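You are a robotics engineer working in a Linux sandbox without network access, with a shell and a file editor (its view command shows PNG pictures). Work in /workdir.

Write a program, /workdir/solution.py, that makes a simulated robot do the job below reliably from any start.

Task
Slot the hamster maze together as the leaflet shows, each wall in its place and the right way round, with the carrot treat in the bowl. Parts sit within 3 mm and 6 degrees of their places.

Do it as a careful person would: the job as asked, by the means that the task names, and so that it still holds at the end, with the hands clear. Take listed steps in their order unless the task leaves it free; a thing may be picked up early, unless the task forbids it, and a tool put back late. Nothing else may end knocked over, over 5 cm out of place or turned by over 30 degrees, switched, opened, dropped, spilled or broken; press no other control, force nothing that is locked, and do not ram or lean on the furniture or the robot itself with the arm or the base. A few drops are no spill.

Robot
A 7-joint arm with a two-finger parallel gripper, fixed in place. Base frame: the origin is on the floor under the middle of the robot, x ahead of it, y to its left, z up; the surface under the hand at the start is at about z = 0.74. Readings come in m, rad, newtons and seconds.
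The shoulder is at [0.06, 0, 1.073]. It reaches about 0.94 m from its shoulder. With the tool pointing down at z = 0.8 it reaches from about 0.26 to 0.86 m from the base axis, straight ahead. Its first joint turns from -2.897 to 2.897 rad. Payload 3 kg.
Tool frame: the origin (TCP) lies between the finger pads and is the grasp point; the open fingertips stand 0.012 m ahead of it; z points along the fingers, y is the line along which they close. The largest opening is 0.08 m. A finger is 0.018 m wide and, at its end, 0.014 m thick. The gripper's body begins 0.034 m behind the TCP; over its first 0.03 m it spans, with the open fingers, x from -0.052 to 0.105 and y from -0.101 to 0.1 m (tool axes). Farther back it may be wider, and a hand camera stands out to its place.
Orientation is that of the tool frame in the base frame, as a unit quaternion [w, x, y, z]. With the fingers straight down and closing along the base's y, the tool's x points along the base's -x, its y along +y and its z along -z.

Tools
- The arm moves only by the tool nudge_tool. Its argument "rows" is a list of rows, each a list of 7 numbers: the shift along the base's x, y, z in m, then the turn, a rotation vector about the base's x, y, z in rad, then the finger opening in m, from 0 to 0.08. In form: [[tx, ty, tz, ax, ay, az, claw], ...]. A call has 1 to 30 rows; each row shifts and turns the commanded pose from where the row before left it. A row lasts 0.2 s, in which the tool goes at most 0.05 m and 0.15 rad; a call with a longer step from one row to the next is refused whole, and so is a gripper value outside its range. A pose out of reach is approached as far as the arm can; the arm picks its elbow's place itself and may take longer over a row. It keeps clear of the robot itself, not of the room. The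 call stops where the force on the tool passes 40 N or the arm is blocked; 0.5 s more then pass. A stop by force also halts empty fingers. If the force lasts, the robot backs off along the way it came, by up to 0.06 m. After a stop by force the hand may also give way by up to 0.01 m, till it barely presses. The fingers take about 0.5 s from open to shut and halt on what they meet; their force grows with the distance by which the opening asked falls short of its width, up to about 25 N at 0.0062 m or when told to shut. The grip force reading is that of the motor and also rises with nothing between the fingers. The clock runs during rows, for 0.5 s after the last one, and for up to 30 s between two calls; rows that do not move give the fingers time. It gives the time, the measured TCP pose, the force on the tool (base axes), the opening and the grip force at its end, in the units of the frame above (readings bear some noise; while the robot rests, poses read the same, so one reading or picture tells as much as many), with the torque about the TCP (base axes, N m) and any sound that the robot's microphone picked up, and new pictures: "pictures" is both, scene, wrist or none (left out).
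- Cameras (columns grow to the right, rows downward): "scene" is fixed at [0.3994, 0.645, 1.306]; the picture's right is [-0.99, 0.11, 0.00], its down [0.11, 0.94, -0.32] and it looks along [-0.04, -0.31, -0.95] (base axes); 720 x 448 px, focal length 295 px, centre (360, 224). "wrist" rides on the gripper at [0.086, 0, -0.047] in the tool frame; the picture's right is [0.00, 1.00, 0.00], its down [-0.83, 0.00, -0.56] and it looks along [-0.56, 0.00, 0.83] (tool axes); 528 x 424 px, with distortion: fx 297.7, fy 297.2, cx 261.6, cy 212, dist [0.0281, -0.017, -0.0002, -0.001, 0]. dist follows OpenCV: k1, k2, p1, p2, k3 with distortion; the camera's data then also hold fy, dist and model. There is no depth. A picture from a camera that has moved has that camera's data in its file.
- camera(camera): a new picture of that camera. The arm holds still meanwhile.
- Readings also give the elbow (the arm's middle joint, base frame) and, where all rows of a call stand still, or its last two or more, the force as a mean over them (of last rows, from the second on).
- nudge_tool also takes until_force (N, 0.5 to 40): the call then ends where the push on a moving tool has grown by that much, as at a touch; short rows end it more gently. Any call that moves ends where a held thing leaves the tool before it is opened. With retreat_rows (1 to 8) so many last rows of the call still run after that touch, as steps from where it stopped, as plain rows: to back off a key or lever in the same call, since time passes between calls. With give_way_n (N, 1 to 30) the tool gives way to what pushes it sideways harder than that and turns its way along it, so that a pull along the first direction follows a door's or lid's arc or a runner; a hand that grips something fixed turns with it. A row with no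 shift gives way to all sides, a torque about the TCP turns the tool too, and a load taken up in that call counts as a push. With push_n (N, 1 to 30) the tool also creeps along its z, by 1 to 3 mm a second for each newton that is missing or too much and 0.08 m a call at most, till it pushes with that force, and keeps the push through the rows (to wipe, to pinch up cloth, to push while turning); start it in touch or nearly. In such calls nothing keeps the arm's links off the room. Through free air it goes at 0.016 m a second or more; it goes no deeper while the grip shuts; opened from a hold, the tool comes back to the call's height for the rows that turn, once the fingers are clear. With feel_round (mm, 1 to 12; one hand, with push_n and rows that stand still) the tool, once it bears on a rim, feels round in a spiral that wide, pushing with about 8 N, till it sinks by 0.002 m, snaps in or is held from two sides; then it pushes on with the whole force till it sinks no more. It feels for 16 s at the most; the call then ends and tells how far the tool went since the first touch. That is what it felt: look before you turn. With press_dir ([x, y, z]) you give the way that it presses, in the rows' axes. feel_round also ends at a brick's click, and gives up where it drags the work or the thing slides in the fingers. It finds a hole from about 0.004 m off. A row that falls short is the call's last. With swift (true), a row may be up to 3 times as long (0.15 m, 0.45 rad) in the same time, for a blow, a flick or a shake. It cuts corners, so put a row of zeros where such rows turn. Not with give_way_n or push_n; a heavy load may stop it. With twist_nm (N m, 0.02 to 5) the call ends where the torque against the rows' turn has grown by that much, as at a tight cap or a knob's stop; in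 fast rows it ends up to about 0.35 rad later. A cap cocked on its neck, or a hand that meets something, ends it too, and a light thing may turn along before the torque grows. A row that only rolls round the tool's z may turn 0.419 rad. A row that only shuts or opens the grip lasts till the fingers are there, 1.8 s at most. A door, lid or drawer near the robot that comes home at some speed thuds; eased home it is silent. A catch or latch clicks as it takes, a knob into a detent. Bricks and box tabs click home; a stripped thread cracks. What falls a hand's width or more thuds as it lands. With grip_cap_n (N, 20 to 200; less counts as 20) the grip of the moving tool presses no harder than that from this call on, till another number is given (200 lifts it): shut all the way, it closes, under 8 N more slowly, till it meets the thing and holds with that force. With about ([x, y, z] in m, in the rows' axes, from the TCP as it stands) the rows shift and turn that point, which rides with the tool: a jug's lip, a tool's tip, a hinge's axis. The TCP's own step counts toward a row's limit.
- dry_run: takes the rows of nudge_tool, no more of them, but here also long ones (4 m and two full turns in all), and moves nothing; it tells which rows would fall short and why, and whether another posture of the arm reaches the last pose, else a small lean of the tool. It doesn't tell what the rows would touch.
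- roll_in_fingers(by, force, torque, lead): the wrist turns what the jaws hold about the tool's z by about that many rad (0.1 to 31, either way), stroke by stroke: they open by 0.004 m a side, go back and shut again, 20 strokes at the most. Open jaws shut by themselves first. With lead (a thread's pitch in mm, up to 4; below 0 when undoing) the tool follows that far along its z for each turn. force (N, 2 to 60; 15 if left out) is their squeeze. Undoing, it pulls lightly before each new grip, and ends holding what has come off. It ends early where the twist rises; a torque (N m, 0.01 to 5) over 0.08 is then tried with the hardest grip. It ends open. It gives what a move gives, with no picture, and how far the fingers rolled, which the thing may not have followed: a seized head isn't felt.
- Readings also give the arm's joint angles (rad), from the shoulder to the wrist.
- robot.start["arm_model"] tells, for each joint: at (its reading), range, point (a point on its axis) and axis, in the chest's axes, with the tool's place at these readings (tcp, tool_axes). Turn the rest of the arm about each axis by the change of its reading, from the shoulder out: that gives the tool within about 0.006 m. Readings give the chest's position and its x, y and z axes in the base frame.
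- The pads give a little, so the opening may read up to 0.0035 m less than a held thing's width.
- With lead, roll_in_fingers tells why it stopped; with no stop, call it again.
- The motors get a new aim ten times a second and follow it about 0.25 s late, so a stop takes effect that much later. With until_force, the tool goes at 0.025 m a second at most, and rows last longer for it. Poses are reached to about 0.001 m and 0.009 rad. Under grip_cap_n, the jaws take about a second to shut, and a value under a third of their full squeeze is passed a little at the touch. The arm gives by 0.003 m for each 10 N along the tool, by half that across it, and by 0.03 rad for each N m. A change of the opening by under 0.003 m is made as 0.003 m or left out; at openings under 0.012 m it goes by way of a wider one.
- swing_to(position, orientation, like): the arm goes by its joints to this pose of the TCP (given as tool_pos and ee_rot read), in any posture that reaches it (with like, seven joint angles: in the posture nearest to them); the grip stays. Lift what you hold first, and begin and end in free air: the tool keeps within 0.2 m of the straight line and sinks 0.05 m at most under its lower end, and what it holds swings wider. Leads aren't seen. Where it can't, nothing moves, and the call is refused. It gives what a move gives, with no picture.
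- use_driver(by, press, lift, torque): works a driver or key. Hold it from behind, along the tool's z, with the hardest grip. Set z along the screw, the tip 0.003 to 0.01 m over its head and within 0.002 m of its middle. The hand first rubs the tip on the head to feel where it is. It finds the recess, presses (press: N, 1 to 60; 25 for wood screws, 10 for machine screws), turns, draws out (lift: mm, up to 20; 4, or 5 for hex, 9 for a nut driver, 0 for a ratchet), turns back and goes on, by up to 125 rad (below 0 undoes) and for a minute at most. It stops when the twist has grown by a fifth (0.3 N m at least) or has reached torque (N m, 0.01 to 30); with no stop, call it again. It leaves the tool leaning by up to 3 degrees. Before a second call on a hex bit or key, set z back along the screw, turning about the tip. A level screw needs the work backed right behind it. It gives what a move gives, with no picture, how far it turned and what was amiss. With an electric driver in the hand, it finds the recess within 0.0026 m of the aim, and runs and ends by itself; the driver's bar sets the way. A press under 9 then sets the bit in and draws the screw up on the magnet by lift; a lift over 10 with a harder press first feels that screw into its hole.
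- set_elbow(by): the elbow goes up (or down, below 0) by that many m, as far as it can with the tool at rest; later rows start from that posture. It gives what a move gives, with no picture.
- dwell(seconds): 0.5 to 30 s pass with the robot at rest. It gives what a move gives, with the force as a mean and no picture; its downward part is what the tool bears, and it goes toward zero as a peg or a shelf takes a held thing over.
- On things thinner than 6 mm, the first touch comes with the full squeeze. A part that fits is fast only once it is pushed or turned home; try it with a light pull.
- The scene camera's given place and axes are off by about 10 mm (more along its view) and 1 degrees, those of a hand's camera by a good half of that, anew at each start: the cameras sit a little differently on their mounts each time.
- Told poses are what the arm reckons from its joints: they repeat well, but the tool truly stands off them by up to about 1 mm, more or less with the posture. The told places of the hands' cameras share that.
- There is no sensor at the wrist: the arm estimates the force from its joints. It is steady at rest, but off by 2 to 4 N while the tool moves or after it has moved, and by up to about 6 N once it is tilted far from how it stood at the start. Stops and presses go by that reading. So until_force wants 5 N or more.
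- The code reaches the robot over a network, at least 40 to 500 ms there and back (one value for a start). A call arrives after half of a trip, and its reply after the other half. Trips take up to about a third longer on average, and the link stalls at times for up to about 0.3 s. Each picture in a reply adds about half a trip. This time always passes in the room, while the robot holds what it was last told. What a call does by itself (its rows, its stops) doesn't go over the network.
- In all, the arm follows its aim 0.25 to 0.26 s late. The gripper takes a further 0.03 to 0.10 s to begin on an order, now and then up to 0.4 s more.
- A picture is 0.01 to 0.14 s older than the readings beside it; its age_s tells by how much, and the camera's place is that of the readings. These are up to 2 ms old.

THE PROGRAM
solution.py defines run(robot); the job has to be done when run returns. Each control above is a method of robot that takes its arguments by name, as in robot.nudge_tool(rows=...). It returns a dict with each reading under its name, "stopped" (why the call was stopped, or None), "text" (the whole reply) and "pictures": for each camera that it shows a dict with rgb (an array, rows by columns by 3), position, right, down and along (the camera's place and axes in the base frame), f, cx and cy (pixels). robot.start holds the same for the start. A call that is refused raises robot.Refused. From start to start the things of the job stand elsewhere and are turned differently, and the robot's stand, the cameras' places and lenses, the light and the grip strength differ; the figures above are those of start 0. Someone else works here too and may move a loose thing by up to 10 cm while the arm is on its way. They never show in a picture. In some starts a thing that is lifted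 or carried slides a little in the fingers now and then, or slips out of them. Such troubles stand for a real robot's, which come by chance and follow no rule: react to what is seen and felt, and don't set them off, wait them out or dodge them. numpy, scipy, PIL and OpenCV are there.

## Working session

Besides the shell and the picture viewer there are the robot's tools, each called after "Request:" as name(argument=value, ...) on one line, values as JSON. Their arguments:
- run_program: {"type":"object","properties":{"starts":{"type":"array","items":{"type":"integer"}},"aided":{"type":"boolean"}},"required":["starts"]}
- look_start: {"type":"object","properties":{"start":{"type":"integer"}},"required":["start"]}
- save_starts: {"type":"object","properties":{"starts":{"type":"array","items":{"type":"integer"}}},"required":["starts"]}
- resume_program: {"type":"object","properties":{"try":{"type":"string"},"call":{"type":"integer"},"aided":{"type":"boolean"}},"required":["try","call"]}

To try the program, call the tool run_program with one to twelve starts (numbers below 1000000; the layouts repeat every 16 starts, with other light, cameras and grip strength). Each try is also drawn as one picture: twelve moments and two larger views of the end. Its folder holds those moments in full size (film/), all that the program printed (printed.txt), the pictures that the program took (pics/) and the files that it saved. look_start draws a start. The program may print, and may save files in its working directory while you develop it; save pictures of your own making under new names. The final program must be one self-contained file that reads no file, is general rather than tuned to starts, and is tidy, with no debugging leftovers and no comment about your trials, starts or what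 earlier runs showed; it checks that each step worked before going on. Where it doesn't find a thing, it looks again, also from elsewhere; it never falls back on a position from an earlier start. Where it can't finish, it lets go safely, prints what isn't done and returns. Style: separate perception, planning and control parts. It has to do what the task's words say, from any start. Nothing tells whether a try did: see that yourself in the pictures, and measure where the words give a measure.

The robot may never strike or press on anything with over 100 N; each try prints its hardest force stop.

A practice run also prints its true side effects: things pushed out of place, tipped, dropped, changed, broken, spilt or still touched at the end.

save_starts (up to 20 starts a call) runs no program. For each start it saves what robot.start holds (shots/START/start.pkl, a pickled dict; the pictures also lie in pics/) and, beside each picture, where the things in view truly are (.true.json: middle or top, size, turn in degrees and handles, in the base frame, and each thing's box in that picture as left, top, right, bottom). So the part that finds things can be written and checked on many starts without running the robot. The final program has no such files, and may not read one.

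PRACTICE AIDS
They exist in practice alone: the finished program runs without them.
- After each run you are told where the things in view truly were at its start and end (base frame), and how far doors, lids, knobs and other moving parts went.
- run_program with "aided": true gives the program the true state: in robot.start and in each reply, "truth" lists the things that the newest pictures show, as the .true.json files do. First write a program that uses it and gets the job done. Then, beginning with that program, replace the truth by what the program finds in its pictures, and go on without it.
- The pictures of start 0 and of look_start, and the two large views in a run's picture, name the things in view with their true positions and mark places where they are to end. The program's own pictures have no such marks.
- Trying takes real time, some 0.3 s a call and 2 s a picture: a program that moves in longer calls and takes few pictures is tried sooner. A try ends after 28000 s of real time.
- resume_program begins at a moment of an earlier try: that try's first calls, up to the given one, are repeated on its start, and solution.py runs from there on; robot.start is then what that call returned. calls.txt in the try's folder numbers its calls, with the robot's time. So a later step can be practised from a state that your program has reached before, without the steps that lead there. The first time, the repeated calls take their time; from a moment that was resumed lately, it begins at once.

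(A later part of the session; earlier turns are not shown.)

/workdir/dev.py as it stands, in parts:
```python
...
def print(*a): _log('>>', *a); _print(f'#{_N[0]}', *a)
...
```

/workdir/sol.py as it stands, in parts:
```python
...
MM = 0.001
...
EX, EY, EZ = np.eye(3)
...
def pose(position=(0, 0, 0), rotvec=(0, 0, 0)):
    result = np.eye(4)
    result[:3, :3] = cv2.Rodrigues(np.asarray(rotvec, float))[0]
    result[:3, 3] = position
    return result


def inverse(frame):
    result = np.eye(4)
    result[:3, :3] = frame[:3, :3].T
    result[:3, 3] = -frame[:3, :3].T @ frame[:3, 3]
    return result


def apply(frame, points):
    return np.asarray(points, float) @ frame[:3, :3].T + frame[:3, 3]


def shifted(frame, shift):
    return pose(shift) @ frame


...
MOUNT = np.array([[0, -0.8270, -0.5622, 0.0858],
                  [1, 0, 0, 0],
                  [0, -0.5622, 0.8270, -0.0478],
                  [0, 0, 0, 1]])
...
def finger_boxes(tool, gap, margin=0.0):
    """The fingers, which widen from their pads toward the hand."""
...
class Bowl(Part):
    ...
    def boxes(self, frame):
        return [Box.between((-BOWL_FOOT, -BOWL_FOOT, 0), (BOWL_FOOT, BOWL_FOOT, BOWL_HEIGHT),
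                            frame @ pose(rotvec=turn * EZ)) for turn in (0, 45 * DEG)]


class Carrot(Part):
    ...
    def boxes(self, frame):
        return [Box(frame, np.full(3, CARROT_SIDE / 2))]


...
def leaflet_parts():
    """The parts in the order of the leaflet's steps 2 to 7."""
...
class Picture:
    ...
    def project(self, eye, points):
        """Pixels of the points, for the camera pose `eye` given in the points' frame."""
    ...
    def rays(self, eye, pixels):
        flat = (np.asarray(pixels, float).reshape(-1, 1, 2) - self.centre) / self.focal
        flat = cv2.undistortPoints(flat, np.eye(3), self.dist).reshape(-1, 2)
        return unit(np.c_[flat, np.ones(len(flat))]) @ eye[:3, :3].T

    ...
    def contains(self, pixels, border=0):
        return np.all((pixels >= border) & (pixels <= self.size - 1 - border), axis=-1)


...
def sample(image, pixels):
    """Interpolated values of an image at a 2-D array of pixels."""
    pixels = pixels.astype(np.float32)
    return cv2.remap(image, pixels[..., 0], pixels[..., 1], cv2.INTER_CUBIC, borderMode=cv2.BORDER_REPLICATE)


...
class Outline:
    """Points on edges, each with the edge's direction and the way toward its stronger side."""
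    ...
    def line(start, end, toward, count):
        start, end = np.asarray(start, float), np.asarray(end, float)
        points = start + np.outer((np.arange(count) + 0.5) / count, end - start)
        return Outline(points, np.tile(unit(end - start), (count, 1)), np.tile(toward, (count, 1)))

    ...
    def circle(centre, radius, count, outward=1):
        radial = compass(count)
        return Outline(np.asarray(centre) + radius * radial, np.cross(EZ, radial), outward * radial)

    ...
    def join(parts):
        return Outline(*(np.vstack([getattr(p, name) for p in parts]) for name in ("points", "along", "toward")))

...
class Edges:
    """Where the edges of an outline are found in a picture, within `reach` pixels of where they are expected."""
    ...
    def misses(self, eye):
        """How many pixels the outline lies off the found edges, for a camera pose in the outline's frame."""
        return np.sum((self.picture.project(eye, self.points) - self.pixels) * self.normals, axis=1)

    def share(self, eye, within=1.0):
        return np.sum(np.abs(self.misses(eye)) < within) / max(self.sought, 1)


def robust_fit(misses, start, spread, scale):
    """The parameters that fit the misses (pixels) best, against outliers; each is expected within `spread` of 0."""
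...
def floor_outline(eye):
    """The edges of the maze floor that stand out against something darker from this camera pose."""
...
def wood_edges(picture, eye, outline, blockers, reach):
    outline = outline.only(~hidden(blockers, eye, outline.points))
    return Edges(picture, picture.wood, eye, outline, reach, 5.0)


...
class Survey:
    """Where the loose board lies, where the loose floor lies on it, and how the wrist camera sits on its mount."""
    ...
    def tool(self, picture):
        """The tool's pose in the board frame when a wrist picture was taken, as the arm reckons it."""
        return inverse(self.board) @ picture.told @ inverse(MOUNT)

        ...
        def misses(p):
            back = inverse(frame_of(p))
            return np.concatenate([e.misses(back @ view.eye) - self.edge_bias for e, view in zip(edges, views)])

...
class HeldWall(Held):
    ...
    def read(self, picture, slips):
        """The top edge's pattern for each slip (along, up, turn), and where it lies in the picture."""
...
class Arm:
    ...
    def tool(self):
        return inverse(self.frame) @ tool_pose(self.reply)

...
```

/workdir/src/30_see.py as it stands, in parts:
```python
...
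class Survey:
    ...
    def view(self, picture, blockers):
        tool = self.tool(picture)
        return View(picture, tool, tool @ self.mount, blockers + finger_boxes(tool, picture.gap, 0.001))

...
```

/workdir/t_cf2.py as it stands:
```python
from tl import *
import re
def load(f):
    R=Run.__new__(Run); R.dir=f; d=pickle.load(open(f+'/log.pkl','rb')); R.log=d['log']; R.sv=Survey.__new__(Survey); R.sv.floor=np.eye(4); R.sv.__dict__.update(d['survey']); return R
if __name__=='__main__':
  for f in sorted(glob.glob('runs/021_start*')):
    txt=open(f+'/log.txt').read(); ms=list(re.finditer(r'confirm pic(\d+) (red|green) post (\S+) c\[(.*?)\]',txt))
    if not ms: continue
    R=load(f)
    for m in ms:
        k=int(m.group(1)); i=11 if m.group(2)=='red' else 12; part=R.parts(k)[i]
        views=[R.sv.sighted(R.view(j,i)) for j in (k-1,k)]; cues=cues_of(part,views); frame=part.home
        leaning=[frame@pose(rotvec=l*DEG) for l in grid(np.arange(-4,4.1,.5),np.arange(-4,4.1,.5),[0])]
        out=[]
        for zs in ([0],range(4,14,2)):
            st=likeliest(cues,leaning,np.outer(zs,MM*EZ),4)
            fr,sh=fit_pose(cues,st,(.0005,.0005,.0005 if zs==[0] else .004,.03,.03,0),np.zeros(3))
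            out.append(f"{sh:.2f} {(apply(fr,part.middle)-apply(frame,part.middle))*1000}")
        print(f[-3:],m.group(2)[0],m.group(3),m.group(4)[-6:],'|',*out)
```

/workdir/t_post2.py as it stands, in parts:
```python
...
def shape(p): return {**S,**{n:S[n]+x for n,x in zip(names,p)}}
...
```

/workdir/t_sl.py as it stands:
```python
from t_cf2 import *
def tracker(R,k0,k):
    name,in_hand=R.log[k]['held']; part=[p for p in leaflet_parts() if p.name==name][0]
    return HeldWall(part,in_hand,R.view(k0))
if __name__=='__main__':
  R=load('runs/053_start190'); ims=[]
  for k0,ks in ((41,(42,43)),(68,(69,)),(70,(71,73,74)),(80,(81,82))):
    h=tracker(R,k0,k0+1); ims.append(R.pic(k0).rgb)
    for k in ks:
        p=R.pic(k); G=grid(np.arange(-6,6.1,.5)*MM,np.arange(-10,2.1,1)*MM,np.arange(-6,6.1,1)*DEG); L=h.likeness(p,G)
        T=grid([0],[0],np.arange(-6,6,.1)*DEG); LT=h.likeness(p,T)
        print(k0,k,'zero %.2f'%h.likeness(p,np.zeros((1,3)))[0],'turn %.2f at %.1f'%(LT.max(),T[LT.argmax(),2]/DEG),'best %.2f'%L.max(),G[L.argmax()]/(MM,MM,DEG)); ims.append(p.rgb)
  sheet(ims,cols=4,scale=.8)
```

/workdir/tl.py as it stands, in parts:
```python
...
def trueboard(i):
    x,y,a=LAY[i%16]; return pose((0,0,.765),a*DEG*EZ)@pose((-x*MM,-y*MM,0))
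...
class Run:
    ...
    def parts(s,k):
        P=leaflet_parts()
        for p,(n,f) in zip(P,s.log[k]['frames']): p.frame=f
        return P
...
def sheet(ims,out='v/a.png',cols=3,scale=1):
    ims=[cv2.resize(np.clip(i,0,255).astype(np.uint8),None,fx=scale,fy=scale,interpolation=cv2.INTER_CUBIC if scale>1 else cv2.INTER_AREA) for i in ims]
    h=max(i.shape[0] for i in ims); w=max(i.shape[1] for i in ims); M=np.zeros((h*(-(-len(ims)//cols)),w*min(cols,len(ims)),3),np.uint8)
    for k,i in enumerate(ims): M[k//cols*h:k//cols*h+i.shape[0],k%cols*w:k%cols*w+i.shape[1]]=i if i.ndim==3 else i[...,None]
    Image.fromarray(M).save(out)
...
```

View /workdir/v/a.png

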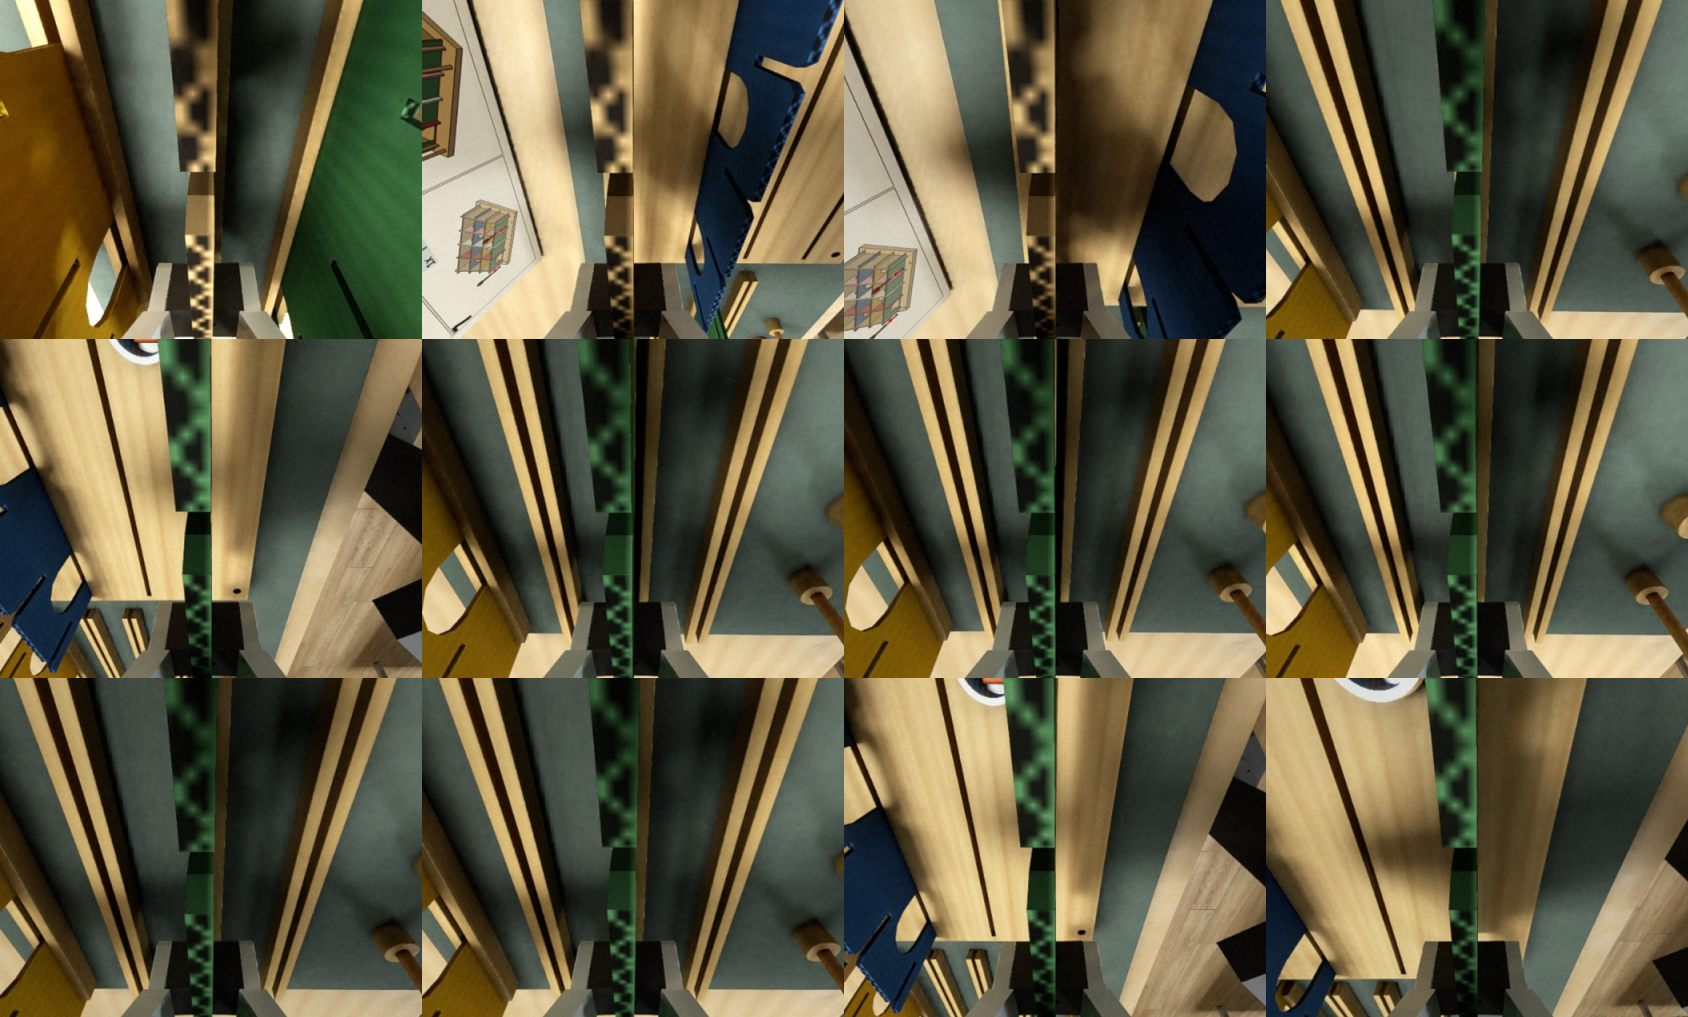

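```bash
cd /workdir; cat > t_sl2.py <<'E'
from t_sl import *
R=load('runs/053_start190'); ims=[]
print(err(R.sv.mount,MOUNT))
for k0,k in ((41,42),(68,69),(33,34)):
    h=tracker(R,k0,k0+1)
    for j in (k0,k):
        p=R.pic(j); S=2; im=cv2.resize(p.rgb,None,fx=S,fy=S,interpolation=cv2.INTER_CUBIC).copy()
        for x,y in (p.project(h.camera,apply(h.gripped,h.strip.reshape(-1,3)))+.5)*S-.5: cv2.circle(im,(int(round(x)),int(round(y))),1,(255,0,255),-1)
        ims.append(im[:,400:640])
sheet(ims,cols=6)
E
python t_sl2.py; grep -n "def clamped" -A22 src/40_parts.py; grep -n "^board" runs/05[23]*/log.txt runs/046*/log.txt | cut -d: -f1,3 | sed -E 's/board.*quality/q/; s/ +/ /g'
```

```text
[ 2.52 -0.17  7.28  0.17 -0.29 -0.31]
411:def clamped(part, frame):
412-    """A part's pose in the tool frame as the closing jaws leave it: in their middle, with its y across them."""
413-    up = unit(frame[:3, 2] * (1, 0, 1))
414-    across = EY * (np.sign(frame[1, 1]) if isinstance(part, Wall) else 1)
415-    result = pose(frame[:3, 3] * (1, 0, 1))
416-    result[:3, :3] = np.array([np.cross(across, up), across, up]).T
417-    return result
418-
419-
420-def as_held(part, frame, hold):
421-    """A part's pose, turned about its own z as `clamped` will turn it for this hold."""
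422-    return frame @ hold @ clamped(part, inverse(hold))
423-
424-
425-class Held:
426-    """A part in the fingers. `in_hand` is its pose in the tool frame, `sag` the room it needs below if it slides."""
427-
428-    def __init__(self, part, in_hand):
429-        self.part, self.sag = part, part.sag
430-        self.in_hand = self.gripped = in_hand
431-        self.pivot = inverse(self.gripped)[:3, 3]
432-
433-    def slid(self, along, up, turn):
runs/053_start179/log.txt:q 0.94 mount [-4.4 -4. 6.3] [-0.2 -0.5 0. ]
runs/053_start184/log.txt:q 0.93 mount [0.2 1.6 5.5] [ 0.2 -0.2 -0.3]
runs/053_start185/log.txt:q 0.93 mount [-2.3 4.8 9. ] [-0. -0.5 -0.4]
runs/053_start186/log.txt:q 0.93 mount [ 5.7 3.8 -0.7] [-0. 0.1 0.2]
runs/053_start187/log.txt:q 0.9 mount [4.5 3.7 1. ] [ 0.1 -0.1 0.2]
runs/053_start188/log.txt:q 0.94 mount [ 1.5 -5.6 5.6] [ 0.1 0.3 -0.1]
runs/053_start189/log.txt:q 0.93 mount [-4.8 -1.4 6.7] [ 0.1 -0.1 -0.2]
runs/053_start190/log.txt:q 0.82 mount [-4. 2.5 6.1] [ 0.4 0.2 -0.1]
runs/053_start191/log.txt:q 0.82 mount [0.2 1.1 5.3] [0.1 0.1 0.1]
runs/053_start192/log.txt:q 0.91 mount [-4.3 -1.9 7.2] [-0.1 -0.2 -0. ]
runs/053_start193/log.txt:q 0.95 mount [-6. -5.3 4.4] [-0.3 0. 0.1]
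runs/053_start194/log.txt:q 0.83 mount [ 0.8 -1.7 -4.1] [ 0.1 -0.6 0.3]
runs/046_start160/log.txt:q 0.91 mount [12.3 3.3 -6.1] [-0.3 -0.1 0.8]
runs/046_start161/log.txt:q 0.94 mount [-2.1 4.2 2.9] [ 0.2 -0.3 0.3]
runs/046_start162/log.txt:q 0.82 mount [ 0.7 -6.3 1.4] [-0.2 0.1 0.7]
runs/046_start163/log.txt:q 0.95 mount [ 3.2 1.4 -2.3] [-0. 0. -0.1]
runs/046_start164/log.txt:q 0.9 mount [ 0.4 -4.6 6.4] [-0.4 0.1 -0.2]
runs/046_start165/log.txt:q 0.95 mount [-1.7 -3. -7.4] [-0.1 -0.2 0.4]
runs/046_start166/log.txt:q 0.83 mount [ 5.8 -4.8 -1.9] [-0.1 -0.1 0.2]
runs/046_start167/log.txt:q 0.95 mount [-5. -0.9 2.8] [0.3 0.2 0.1]
runs/046_start168/log.txt:q 0.94 mount [ 2.8 -4.2 -2.1] [ 0. -0.2 0.3]
runs/046_start169/log.txt:q 0.85 mount [-5.4 1. 7.6] [ 0. -0.2 -0.1]
runs/046_start170/log.txt:q 0.91 mount [-2.7 0.2 2.1] [-0.2 0.2 -0.6]
runs/046_start171/log.txt:q 0.83 mount [-9.3 1.7 3.7] [ 1.1 -0. -0.4]
```

View /workdir/v/a.png

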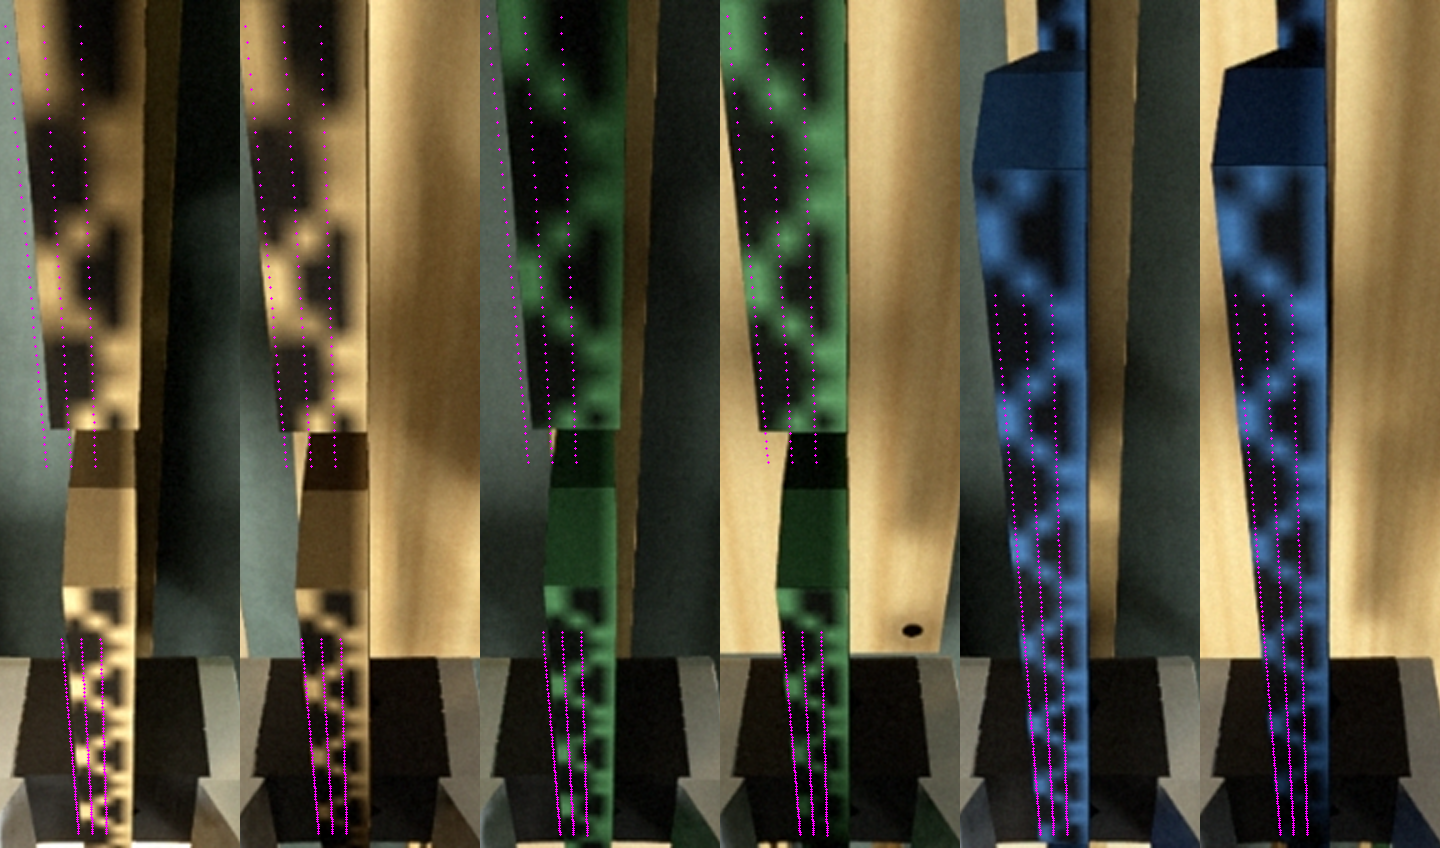

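```bash
cd /workdir; sed -n '/^class Survey/,$p' src/30_see.py; sed -n '/^class View/,/^def /p' src/30_see.py; grep -n "^def \|^class " src/30_see.py
```

```text
class Survey:
    """Where the loose board lies, where the loose floor lies on it, and how the wrist camera sits on its mount."""

    def __init__(self, pictures, board, blockers):
        def eyes(p):
            self.board, self.mount = board @ pose(p[:3], p[3:6]), MOUNT @ pose(p[6:9], p[9:12])
            return [self.tool(picture) @ self.mount for picture in pictures]

        fit = np.zeros(13)
        spread = [0.02, 0.02, 0.002, 0.001, 0.001, 0.05] + [0.004] * 3 + [0.012] * 3 + [0.3]
        for reach, scale in ((16, 4.0), (8, 2.0), (3, 0.7), (2, 0.5)):
            edges = [wood_edges(picture, eye, floor_outline(eye),
                                blockers + finger_boxes(self.tool(picture), picture.gap, 0.004), reach)
                     for picture, eye in zip(pictures, eyes(fit))]
            fit = robust_fit(lambda p: np.concatenate([e.misses(eye) - p[12] for e, eye in zip(edges, eyes(p))]),
                             fit, spread, scale)
        self.quality = min(e.share(eye, 1.5) for e, eye in zip(edges, eyes(fit)))
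        self.edge_bias, self.floor = fit[12], np.eye(4)

    def tool(self, picture):
        """The tool's pose in the board frame when a wrist picture was taken, as the arm reckons it."""
        return inverse(self.board) @ picture.told @ inverse(MOUNT)

    def view(self, picture, blockers):
        tool = self.tool(picture)
        return View(picture, tool, tool @ self.mount, blockers + finger_boxes(tool, picture.gap, 0.001))

    def sighted(self, view, floor=True, rails=True):
        """The view with the arm's own error taken out, as far as the floor or the rails show in the picture."""
        def corrected(p):
            return shifted(turned(view.tool, p[3:6], view.tool[:3, 3]), p[:3])

        fit = np.zeros(7)
        blockers = [Box(box.frame, box.half + 0.002) for box in view.blockers]
        outline = Outline.join([floor_outline(view.eye).moved(self.floor)] * floor + [rail_outline()] * rails)
        for reach in (4, 2):
            edges = wood_edges(view.picture, corrected(fit) @ self.mount, outline, blockers, reach)
            fit = robust_fit(lambda p: edges.misses(corrected(p) @ self.mount) - self.edge_bias - p[6],
                             fit, [0.0005] * 3 + [0.001] * 3 + [0.2], 0.5)
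        return View(view.picture, corrected(fit), corrected(fit) @ self.mount, view.blockers)

    def slid_to(self, views, last, outline_for):
        """Where the board or the floor lies now. Tiny moves are put down to the arm's own error."""
        def frame_of(p):
            return last @ pose((p[0], p[1], 0), p[2] * EZ)

        def misses(p):
            back = inverse(frame_of(p))
            return np.concatenate([e.misses(back @ view.eye) - self.edge_bias for e, view in zip(edges, views)])

        results = []
        for reaches in ((2,), (5, 2), (14, 6, 2)):
            fit = np.zeros(3)
            for reach in reaches:
                edges = [view.edges(view.picture.wood, frame_of(fit), outline_for(view.eye), reach, 5.0)
                         for view in views]
                fit = robust_fit(misses, fit, (0.01, 0.01, 0.03), max(0.25 * reach, 0.5))
            results.append((np.sum(np.abs(misses(fit)) < 0.7) * (1.1 if len(reaches) == 1 else 1), fit))
        fit = max(results, key=lambda result: result[0])[1]
        return frame_of(fit) if np.abs(fit * (1, 1, FLOOR_HALF[0])).max() > 0.0016 else last

    def follow(self, pictures, blockers):
        """Notes where the board lies now, and the floor on it. Returns the floor's move on the board."""
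        before = self.floor
        views = [self.view(picture, blockers) for picture in pictures]
        self.board = self.board @ self.slid_to(views, np.eye(4), board_outline)
        self.floor = self.slid_to([self.view(picture, blockers) for picture in pictures], before, floor_outline)
        return self.floor @ inverse(before)


@dataclass
class View:
    """A wrist picture with the poses of tool and camera in the board frame, and what may block the sight."""
    picture: Picture
    tool: np.ndarray
    eye: np.ndarray
    blockers: list

    def shows(self, points):
        return (self.picture.contains(self.picture.project(self.eye, points), 2)
                & ~hidden(self.blockers, self.eye, points))

    def depths(self):
        """For each pixel, how far off the nearest known thing is."""
        here = self.eye[:3, 3]
        ahead = here + self.picture.rays(self.eye, self.picture.pixels)
        depths = np.min([box.entered(here, ahead) for box in self.blockers + fixed_boxes()], axis=0)
        return depths.reshape(self.picture.size[::-1])

    def colours(self, points):
        return sample(self.picture.rgb, self.picture.project(self.eye, points).reshape(1, -1, 2))[0]

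    def edges(self, image, frame, outline, reach, contrast):
        """Finds the visible edges of an outline that is given in `frame`."""
        outline = outline.only(~hidden(self.blockers, self.eye, apply(frame, outline.points)))
        return Edges(self.picture, image, inverse(frame) @ self.eye, outline, reach, contrast)


class View:
    """A wrist picture with the poses of tool and camera in the board frame, and what may block the sight."""
    picture: Picture
    tool: np.ndarray
    eye: np.ndarray
    blockers: list

    def shows(self, points):
        return (self.picture.contains(self.picture.project(self.eye, points), 2)
                & ~hidden(self.blockers, self.eye, points))

    def depths(self):
        """For each pixel, how far off the nearest known thing is."""
        here = self.eye[:3, 3]
        ahead = here + self.picture.rays(self.eye, self.picture.pixels)
        depths = np.min([box.entered(here, ahead) for box in self.blockers + fixed_boxes()], axis=0)
        return depths.reshape(self.picture.size[::-1])

    def colours(self, points):
        return sample(self.picture.rgb, self.picture.project(self.eye, points).reshape(1, -1, 2))[0]

    def edges(self, image, frame, outline, reach, contrast):
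        """Finds the visible edges of an outline that is given in `frame`."""
        outline = outline.only(~hidden(self.blockers, self.eye, apply(frame, outline.points)))
        return Edges(self.picture, image, inverse(frame) @ self.eye, outline, reach, contrast)


5:class Picture:
52:def tool_pose(reply):
57:def sample(image, pixels):
63:def hidden(boxes, eye, points):
70:def distance_from(boxes, points):
75:class Outline:
110:class Edges:
144:def robust_fit(misses, start, spread, scale):
155:def floor_outline(eye):
172:def rail_outline():
187:def board_outline(eye):
199:def wood_edges(picture, eye, outline, blockers, reach):
204:def find_board(pictures, tool):
239:def match_floor(picture, board):
268:class Survey:
339:class View:
```

```bash
cd /workdir; sed -n '5,50p;75,153p' src/30_see.py; cat > t_fg.py <<'E'
from t_cf2 import *
ims=[]
for f,k in (('runs/053_start190',1),('runs/053_start188',4),('runs/046_start160',2)):
    R=load(f); v=R.view(k); g=v.picture.gap; S=2
    im=cv2.resize(v.picture.rgb,None,fx=S,fy=S,interpolation=cv2.INTER_CUBIC).copy()
    for s in (-1,1):
        pts=np.vstack([np.linspace((.009,s*g/2,.012),(-.009,s*g/2,.012),8),np.linspace((-.009,s*g/2,.012),(-.009,s*g/2,-.008),8),np.linspace((.009,s*g/2,.012),(.009,s*g/2,-.008),8)])
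        for x,y in (v.picture.project(R.sv.mount,pts)+.5)*S-.5: cv2.circle(im,(int(round(x)),int(round(y))),1,(255,0,255),-1)
    ims.append(im[540:])
sheet(ims,cols=1)
E
python t_fg.py
```

```text
class Picture:
    """A picture with its lens, the told pose of its camera (base frame) and the finger opening at the time."""

    def __init__(self, data, gap):
        self.rgb = np.asarray(data["rgb"], np.float32)
        self.size = np.array(self.rgb.shape[1::-1])
        self.focal = np.array([data["f"], data.get("fy", data["f"])], float)
        self.centre = np.array([data["cx"], data["cy"]], float)
        self.dist = np.array(data.get("dist", np.zeros(5)), float)
        axes = Rotation.from_matrix(np.array([data["right"], data["down"], data["along"]]).T)
        self.told = pose(data["position"], axes.as_rotvec())
        self.gap = gap

    @property
    def pixels(self):
        return np.stack(np.meshgrid(*map(np.arange, self.size)), axis=-1)

    @property
    def wood(self):
        """The image in which bare wood stands out."""
        return self.rgb[..., :2].mean(axis=2)

    def project(self, eye, points):
        """Pixels of the points, for the camera pose `eye` given in the points' frame."""
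        local = apply(inverse(eye), points)
        depth = np.maximum(local[..., 2], 1e-4)
        x, y = local[..., 0] / depth, local[..., 1] / depth
        r2 = np.minimum(x * x + y * y, 2.0)
        k1, k2, p1, p2, k3 = self.dist
        gain = 1 + r2 * (k1 + r2 * (k2 + r2 * k3))
        flat = np.stack([x * gain + 2 * p1 * x * y + p2 * (r2 + 2 * x * x),
                         y * gain + 2 * p2 * x * y + p1 * (r2 + 2 * y * y)], axis=-1)
        return np.where(x[..., None] ** 2 + y[..., None] ** 2 < 9, flat * self.focal + self.centre, -1e4)

    def rays(self, eye, pixels):
        flat = (np.asarray(pixels, float).reshape(-1, 1, 2) - self.centre) / self.focal
        flat = cv2.undistortPoints(flat, np.eye(3), self.dist).reshape(-1, 2)
        return unit(np.c_[flat, np.ones(len(flat))]) @ eye[:3, :3].T

    def on_level(self, eye, pixels, z):
        rays = self.rays(eye, pixels)
        return eye[:3, 3] + rays * ((z - eye[2, 3]) / np.minimum(rays[:, 2:], -1e-3))

    def contains(self, pixels, border=0):
        return np.all((pixels >= border) & (pixels <= self.size - 1 - border), axis=-1)

class Outline:
    """Points on edges, each with the edge's direction and the way toward its stronger side."""
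    points: np.ndarray
    along: np.ndarray
    toward: np.ndarray

    @staticmethod
    def line(start, end, toward, count):
        start, end = np.asarray(start, float), np.asarray(end, float)
        points = start + np.outer((np.arange(count) + 0.5) / count, end - start)
        return Outline(points, np.tile(unit(end - start), (count, 1)), np.tile(toward, (count, 1)))

    @staticmethod
    def circle(centre, radius, count, outward=1):
        radial = compass(count)
        return Outline(np.asarray(centre) + radius * radial, np.cross(EZ, radial), outward * radial)

    @staticmethod
    def join(parts):
        return Outline(*(np.vstack([getattr(p, name) for p in parts]) for name in ("points", "along", "toward")))

    def only(self, keep):
        return Outline(self.points[keep], self.along[keep], self.toward[keep])

    def moved(self, frame):
        return Outline(apply(frame, self.points), self.along @ frame[:3, :3].T, self.toward @ frame[:3, :3].T)

    def normals(self, picture, eye):
        """The directions across the edges in a picture, toward their stronger side."""
        pixels = picture.project(eye, self.points)
        along, toward = (picture.project(eye, self.points + 1e-4 * way) - pixels for way in (self.along, self.toward))
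        normals = unit(along)[:, ::-1] * (1, -1)
        return normals * np.where(np.sum(normals * toward, axis=1) < 0, -1, 1)[:, None]


class Edges:
    """Where the edges of an outline are found in a picture, within `reach` pixels of where they are expected."""

    STEP = 0.5

    def __init__(self, picture, image, eye, outline, reach, contrast):
        outline = outline.only(picture.contains(picture.project(eye, outline.points), 4))
        self.picture, self.sought = picture, len(outline.points)
        self.points, self.pixels, self.normals = np.zeros((0, 3)), np.zeros((0, 2)), np.zeros((0, 2))
        if not self.sought:
            return
        pixels, normals = picture.project(eye, outline.points), outline.normals(picture, eye)
        along = normals[:, ::-1] * (1, -1)
        offsets = np.arange(-reach - 2, reach + 2.01, self.STEP)
        line = pixels[:, None] + offsets[:, None] * normals[:, None]
        profile = np.mean([sample(image, line + k * along[:, None]) for k in (-1, 0, 1)], axis=0)
        slope = ndimage.gaussian_filter1d(profile, 1.2, axis=1, order=1, mode="nearest") / self.STEP
        if slope.ndim == 3:
            slope = np.linalg.norm(slope, axis=2)
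        peak = 3 + np.argmax((slope * np.exp(-0.35 * (offsets / reach) ** 2))[:, 3:-3], axis=1)
        before, top, after = (slope[np.arange(len(peak)), peak + k] for k in (-1, 0, 1))
        found = (top > contrast) & (top >= before) & (top >= after)
        offset = offsets[peak] + self.STEP * 0.5 * (after - before) / np.maximum(2 * top - before - after, 1e-9)
        self.points, self.normals = outline.points[found], normals[found]
        self.pixels = (pixels + offset[:, None] * normals)[found]

    def misses(self, eye):
        """How many pixels the outline lies off the found edges, for a camera pose in the outline's frame."""
        return np.sum((self.picture.project(eye, self.points) - self.pixels) * self.normals, axis=1)

    def share(self, eye, within=1.0):
        return np.sum(np.abs(self.misses(eye)) < within) / max(self.sought, 1)


def robust_fit(misses, start, spread, scale):
    """The parameters that fit the misses (pixels) best, against outliers; each is expected within `spread` of 0."""
    spread = np.asarray(spread, float)

    def residuals(scaled):
        miss = misses(scaled * spread)
        return np.r_[np.sign(miss) * np.sqrt(np.log1p((miss / scale) ** 2)), scaled]

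    return least_squares(residuals, np.asarray(start) / spread, method="lm", max_nfev=25 * len(spread)).x * spread
```

View /workdir/v/a.png

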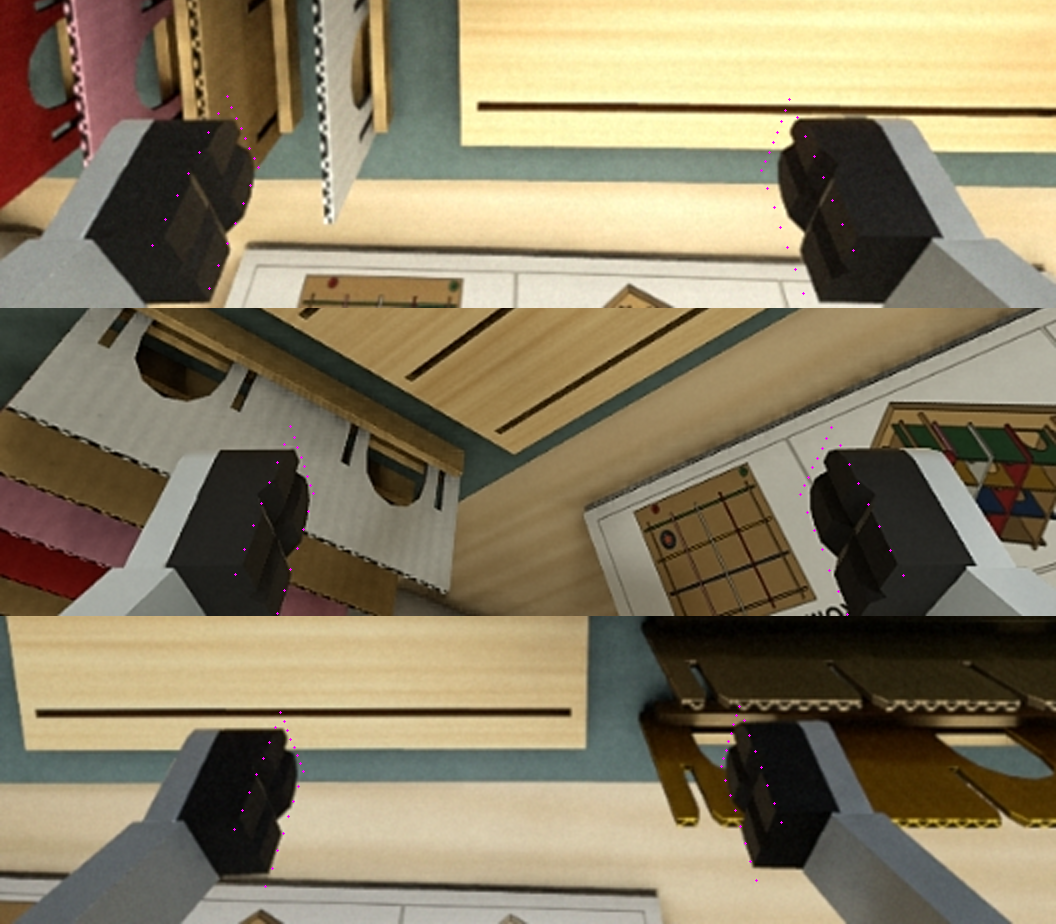

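```bash
cd /workdir; cat > t_fg2.py <<'E'
from t_sl import *
import re
def on_x(p,eye,px,x):
    r=p.rays(eye,px); return eye[:3,3]+r*((x-eye[0,3])/r[:,:1])
R=load('runs/053_start190'); p=R.pic(1)
print(p.gap,on_x(p,R.sv.mount,np.array([(76,331),(45,389),(441,330),(471,388)]),.009)*1000)
R=load('runs/053_start188'); p=R.pic(4)
print(p.gap,on_x(p,R.sv.mount,np.array([(110,341),(86,398),(456,341),(486,397)]),.009)*1000)
E
python t_fg2.py
```

```text
0.08 [[  9.   -48.2    7.7 ]
 [  9.   -47.48  -7.34]
 [  9.    51.49   8.73]
 [  9.    51.01  -6.44]]
0.08 [[  9.   -48.57   8.14]
 [  9.   -47.97  -6.9 ]
 [  9.    49.98   8.34]
 [  9.    49.29  -6.59]]
```

```bash
cd /workdir; cat > t_fg2.py <<'E'
from t_sl import *
import re,sys
def seam(gap):
    return Outline.join([Outline.line((.009,s*(gap/2+.0095),.007),(.009,s*(gap/2+.0089),-.006),s*EY,10) for s in (-1,1)])
def jaws(R):
    pics=[R.pic(k) for k in range(5)]; fit=np.zeros(2); m=R.sv.mount
    eye=lambda p: shifted(m,(0,-p[0],0)) @ pose(p[1]*EZ)
    for reach in (10,3):
        E=[Edges(p,p.wood,eye(fit),seam(p.gap),reach,3.) for p in pics]
        fit=robust_fit(lambda p: np.concatenate([e.misses(eye(p)) for e in E]),fit,(.002,.003),max(.5,reach/4))
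    return fit*1000,min(e.share(eye(fit)) for e in E)
def wall_off(R,k):
    name,in_hand=R.log[k]['held']; part=[p for p in leaflet_parts() if p.name==name][0]; p=R.pic(k); T=inverse(R.sv.mount)
    g=inverse(in_hand)[0,3]; sgn=np.sign(in_hand[0,0]); out=[]
    ys=np.arange(-5,5.01,.05)*MM
    for lo,hi in ((.012,.035),(.05,.08)):
        xs=np.linspace(lo,hi,50); z=apply(in_hand,(g,0,part.shape.height))[2]
        P=np.stack(np.meshgrid(xs,ys,[z]),-1)[:,:,0]; px=p.project(R.sv.mount,P); ok=p.contains(px,2).all(0)
        V=np.log(sample(p.rgb,px)+20)[:,ok]; G=np.linalg.norm(ndimage.gaussian_filter1d(V,2,axis=0,order=1),axis=2); G=np.median(G,axis=1)
        S=np.sqrt(G[:-80]*G[80:]); out.append(ys[40+S.argmax()]*1000)
    return out
for f in sorted(glob.glob('runs/053*')+glob.glob('runs/046*')+glob.glob('runs/044*')):
    R=load(f); txt=open(f+'/log.txt').read()
    ks=[int(k) for k in re.findall(r'pic(\d+) measure True slid \[ ?-?0\.[0-4]',txt)]; ks=[k for k in ks if R.log[k]['held'] and 'wall' in R.log[k]['held'][0]]
    W=np.array([wall_off(R,k) for k in ks[::2]]); j,sh=jaws(R)
    print(f[5:8],f[-3:],j,'%.1f'%sh,np.median(W,0),'rises',txt.count('rises'),'slid',txt.count('slid in the'))
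E
python t_fg2.py
```

```text
044 145 [0.01 0.2 ] 0.8 [-0.1  -0.05] rises 15 slid 0
044 146 [0.14 0.92] 0.8 [0.15 0.3 ] rises 12 slid 0
044 148 [-0.05 -0.51] 0.8 [-0.05 -0.  ] rises 15 slid 0
044 151 [-0.57 -0.14] 0.8 [-0.55 -0.35] rises 23 slid 0
044 152 [-0.28 -0.11] 0.7 [-0.18 -0.18] rises 18 slid 1
044 153 [0.02 0.45] 0.8 [0.12 0.07] rises 13 slid 1
044 154 [0.14 0.02] 0.8 [0.15 0.05] rises 14 slid 0
044 155 [0.49 0.83] 0.7 nan rises 1 slid 0
044 156 [0.16 0.4 ] 0.7 [0.07 0.15] rises 12 slid 0
044 157 [ 0.32 -0.3 ] 0.8 [0.05 0.1 ] rises 13 slid 0
044 158 [ 0.21 -0.01] 0.8 [-0.    0.02] rises 16 slid 0
044 159 [0.1  0.17] 0.7 [ 0.05 -0.05] rises 12 slid 0
046 160 [-0.04  0.38] 0.8 [-0.13 -0.1 ] rises 12 slid 0
046 161 [0.35 0.42] 0.8 [0.1 0.2] rises 17 slid 0
046 162 [0.04 0.71] 0.7 [0.15 0.2 ] rises 12 slid 0
046 163 [-0.12  0.02] 0.9 [-0.18 -0.08] rises 13 slid 1
046 164 [0.11 0.68] 0.8 [0.3 0.3] rises 17 slid 0
046 165 [0.1 0.4] 0.8 [ 0.1 -0.5] rises 14 slid 0
046 166 [0.15 0.3 ] 0.9 [0.2  0.27] rises 14 slid 0
046 167 [0.19 0.44] 0.7 [0.1 0.1] rises 13 slid 0
046 168 [0.08 0.38] 0.9 [ 0.15 -0.73] rises 14 slid 0
046 169 [0.3  0.08] 0.7 [0.2 0.2] rises 12 slid 0
046 170 [0.31 0.44] 0.7 [0.25 0.3 ] rises 13 slid 0
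046 171 [0.47 0.63] 0.8 [0.35 0.4 ] rises 17 slid 0
053 179 [0.31 0.49] 0.8 [0.35 0.35] rises 12 slid 0
053 184 [0.4  0.77] 0.8 [0.37 0.37] rises 12 slid 0
053 185 [0.54 1.11] 0.8 [1.35 0.25] rises 12 slid 0
053 186 [ 0.05 -0.7 ] 0.8 [-0.    0.05] rises 13 slid 0
053 187 [-0.02 -0.22] 0.9 [-0.15 -0.2 ] rises 12 slid 0
053 188 [0.34 0.08] 0.9 [0.42 0.35] rises 18 slid 1
053 189 [0.63 0.39] 0.8 [0.5  0.45] rises 12 slid 0
053 190 [1.28 1.35] 0.8 [0.8  0.55] rises 67 slid 16
053 191 [-0.06  0.09] 0.8 [-0.15 -0.1 ] rises 14 slid 2
053 192 [0.01 0.54] 0.8 [-0.1 -0. ] rises 15 slid 1
053 193 [0.21 0.71] 0.8 [0.25 0.22] rises 13 slid 0
053 194 [-0.35 -0.23] 0.8 [-0.35 -0.25] rises 15 slid 0/workdir/t_fg2.py:19: RuntimeWarning: invalid value encountered in log
  V=np.log(sample(p.rgb,px)+20)[:,ok]; G=np.linalg.norm(ndimage.gaussian_filter1d(V,2,axis=0,order=1),axis=2); G=np.median(G,axis=1)
numpy/_core/fromnumeric.py:3860: RuntimeWarning: Mean of empty slice.
  return _methods._mean(a, axis=axis, dtype=dtype,
numpy/_core/_methods.py:144: RuntimeWarning: invalid value encountered in scalar divide
  ret = ret.dtype.type(ret / rcount)
```

```bash
cd /workdir; cat > t_fg3.py <<'E'
from t_sl import *
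import re,sys,warnings; warnings.simplefilter('ignore')
from multiprocessing import Pool
src=open('t_fg2.py').read(); exec(src[:src.index('for f in sorted')])
def seamN(gap,n):
    return Outline.join([Outline.line((.009,s*(gap/2+.0095),.007),(.009,s*(gap/2+.0089),-.006),s*EY,n) for s in (-1,1)])
def joint(pictures,board,blockers,n):
    self=Survey.__new__(Survey)
    def eyes(p):
        self.board, self.mount = board @ pose(p[:3], p[3:6]), MOUNT @ pose(p[6:9], p[9:12])
        return [self.tool(picture) @ self.mount for picture in pictures]
    def misses(p):
        floor=[e.misses(eye) - p[12] for e, eye in zip(edges, eyes(p))]
        return np.concatenate(floor+[e.misses(self.mount)-p[13] for e in seams])
    fit = np.zeros(14); seams=[]
    spread = [0.02, 0.02, 0.002, 0.001, 0.001, 0.05] + [0.004] * 3 + [0.012] * 3 + [0.3,3]
    for reach, scale in ((16, 4.0), (8, 2.0), (3, 0.7), (2, 0.5)):
        edges = [wood_edges(picture, eye, floor_outline(eye), blockers + finger_boxes(self.tool(picture), picture.gap, 0.004), reach) for picture, eye in zip(pictures, eyes(fit))]
        if n and reach<16: seams=[Edges(p,p.wood,self.mount,seamN(p.gap,n),max(reach,6),3.) for p in pictures]
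        fit = robust_fit(misses, fit, spread, scale)
    self.quality = min(e.share(eye, 1.5) for e, eye in zip(edges, eyes(fit)))
    self.edge_bias, self.floor = fit[12], np.eye(4)
    return self
def one(f):
    R=load(f); txt=open(f+'/log.txt').read()
    ks=[int(k) for k in re.findall(r'pic(\d+) measure True slid \[ ?-?0\.[0-4]',txt)]; ks=[k for k in ks if R.log[k]['held'] and 'wall' in R.log[k]['held'][0]]
    if not ks: return ''
    board=R.log[6]['board']; bl=[b for p in R.parts(0) if p.frame is not None for b in p.boxes(p.frame)]; out=f[-3:]; m0=R.sv.mount
    for n in (0,40):
        s=joint([R.pic(k) for k in range(5)],board,bl,n); R.sv.mount=s.mount
        W=np.array([wall_off(R,k) for k in ks[::2]]); j,sh=jaws(R)
        out+=f" | {j[0]:.2f} {np.median(W,0)} q{s.quality:.2f} b{np.abs(err(s.board,trueboard(int(f[-3:])))[:2]).max():.1f}"
    return out+f" d{np.round(err(s.mount,m0),1)}"
if __name__=='__main__':
    fs=sorted(glob.glob('runs/053*'))+[f for f in sorted(glob.glob('runs/04[46]*')) if f[-3:] in '151 152 157 161 164 170 171'.split()]
    for l in Pool(4).map(one,fs): print(l)
E
OMP_NUM_THREADS=1 python t_fg3.py
```

```text
179 | 0.33 [0.35 0.35] q0.93 b0.4 | 0.03 [0.05 0.05] q0.93 b0.3 d[-0.4  0.8  0.3  0.1  0.   0. ]
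184 | 0.40 [0.37 0.37] q0.92 b0.5 | 0.01 [-0.1 -0.1] q0.93 b0.4 d[-0.5  0.6  0.3  0.1  0.1  0. ]
185 | 0.53 [1.35 0.25] q0.92 b0.5 | 0.02 [ 0.85 -0.4 ] q0.93 b0.4 d[-0.7  0.7  0.4  0.1  0.1  0. ]
186 | 0.04 [-0.    1.15] q0.94 b0.5 | -0.03 [-0.05 -0.1 ] q0.93 b0.5 d[-0.1  0.3  0.1  0.1  0.  -0. ]
187 | -0.03 [-0.15 -0.2 ] q0.89 b0.3 | -0.02 [-0.2 -0.2] q0.90 b0.3 d[ 0.   0.4  0.1  0.1 -0.  -0. ]
188 | 0.33 [0.42 0.37] q0.95 b0.2 | 0.04 [0.15 0.15] q0.94 b0.3 d[-0.4  0.6  0.2  0.1  0.1  0. ]
189 | 0.63 [0.45 0.45] q0.92 b0.8 | 0.03 [-0.2 -0.3] q0.94 b0.8 d[-0.8  0.7  0.5  0.1  0.1  0. ]
190 | 1.29 [0.85 0.55] q0.81 b1.4 | -0.02 [-0.6 -0.9] q0.78 b1.1 d[-1.6  1.6  2.   0.3  0.2  0.1]
191 | -0.08 [-0.2 -0.1] q0.80 b0.1 | -0.04 [-0.1  -0.05] q0.78 b0.2 d[ 0.1  0.5  0.2  0.1 -0.  -0. ]
192 | -0.02 [-0.1 -0. ] q0.90 b0.7 | -0.01 [-0.    0.05] q0.91 b0.8 d[ 0.1  0.6  0.3  0.1 -0.  -0. ]
193 | 0.22 [0.27 0.25] q0.96 b0.3 | 0.01 [0.07 0.05] q0.95 b0.4 d[-0.2  0.6  0.2  0.1  0.   0. ]
194 | -0.33 [-0.35 -0.25] q0.84 b0.9 | -0.02 [0.05 0.15] q0.81 b0.9 d[ 0.5  0.3  0.   0.1 -0.1 -0. ]
151 | -0.54 [-0.55 -0.3 ] q0.75 b0.9 | -0.02 [0.05 0.35] q0.77 b0.9 d[ 0.8 -0.1 -0.4 -0.  -0.1 -0. ]
152 | -0.28 [-0.18 -0.2 ] q0.81 b1.4 | -0.05 [0.1  0.07] q0.83 b1.5 d[ 0.4  0.3 -0.1  0.1 -0.1 -0. ]
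157 | 0.32 [0.05 0.1 ] q0.92 b0.3 | -0.02 [-0.35 -0.35] q0.92 b0.3 d[-0.4  0.5  0.2  0.1  0.1  0. ]
161 | 0.34 [0.15 0.2 ] q0.94 b0.1 | 0.00 [-0.2 -0.2] q0.93 b0.3 d[-0.4  0.6  0.2  0.1  0.1  0. ]
164 | 0.10 [0.3 0.3] q0.89 b0.2 | 0.01 [0.2  0.25] q0.89 b0.2 d[-0.1  0.4  0.1  0.1  0.   0. ]
170 | 0.29 [0.25 0.3 ] q0.93 b0.3 | 0.00 [-0.05 -0.05] q0.88 b0.4 d[-0.4  0.7  0.2  0.1  0.1  0. ]
171 | 0.45 [0.35 0.4 ] q0.81 b0.7 | 0.01 [-0.2 -0.2] q0.85 b0.6 d[-0.6  0.8  0.3  0.1  0.1  0. ]
```

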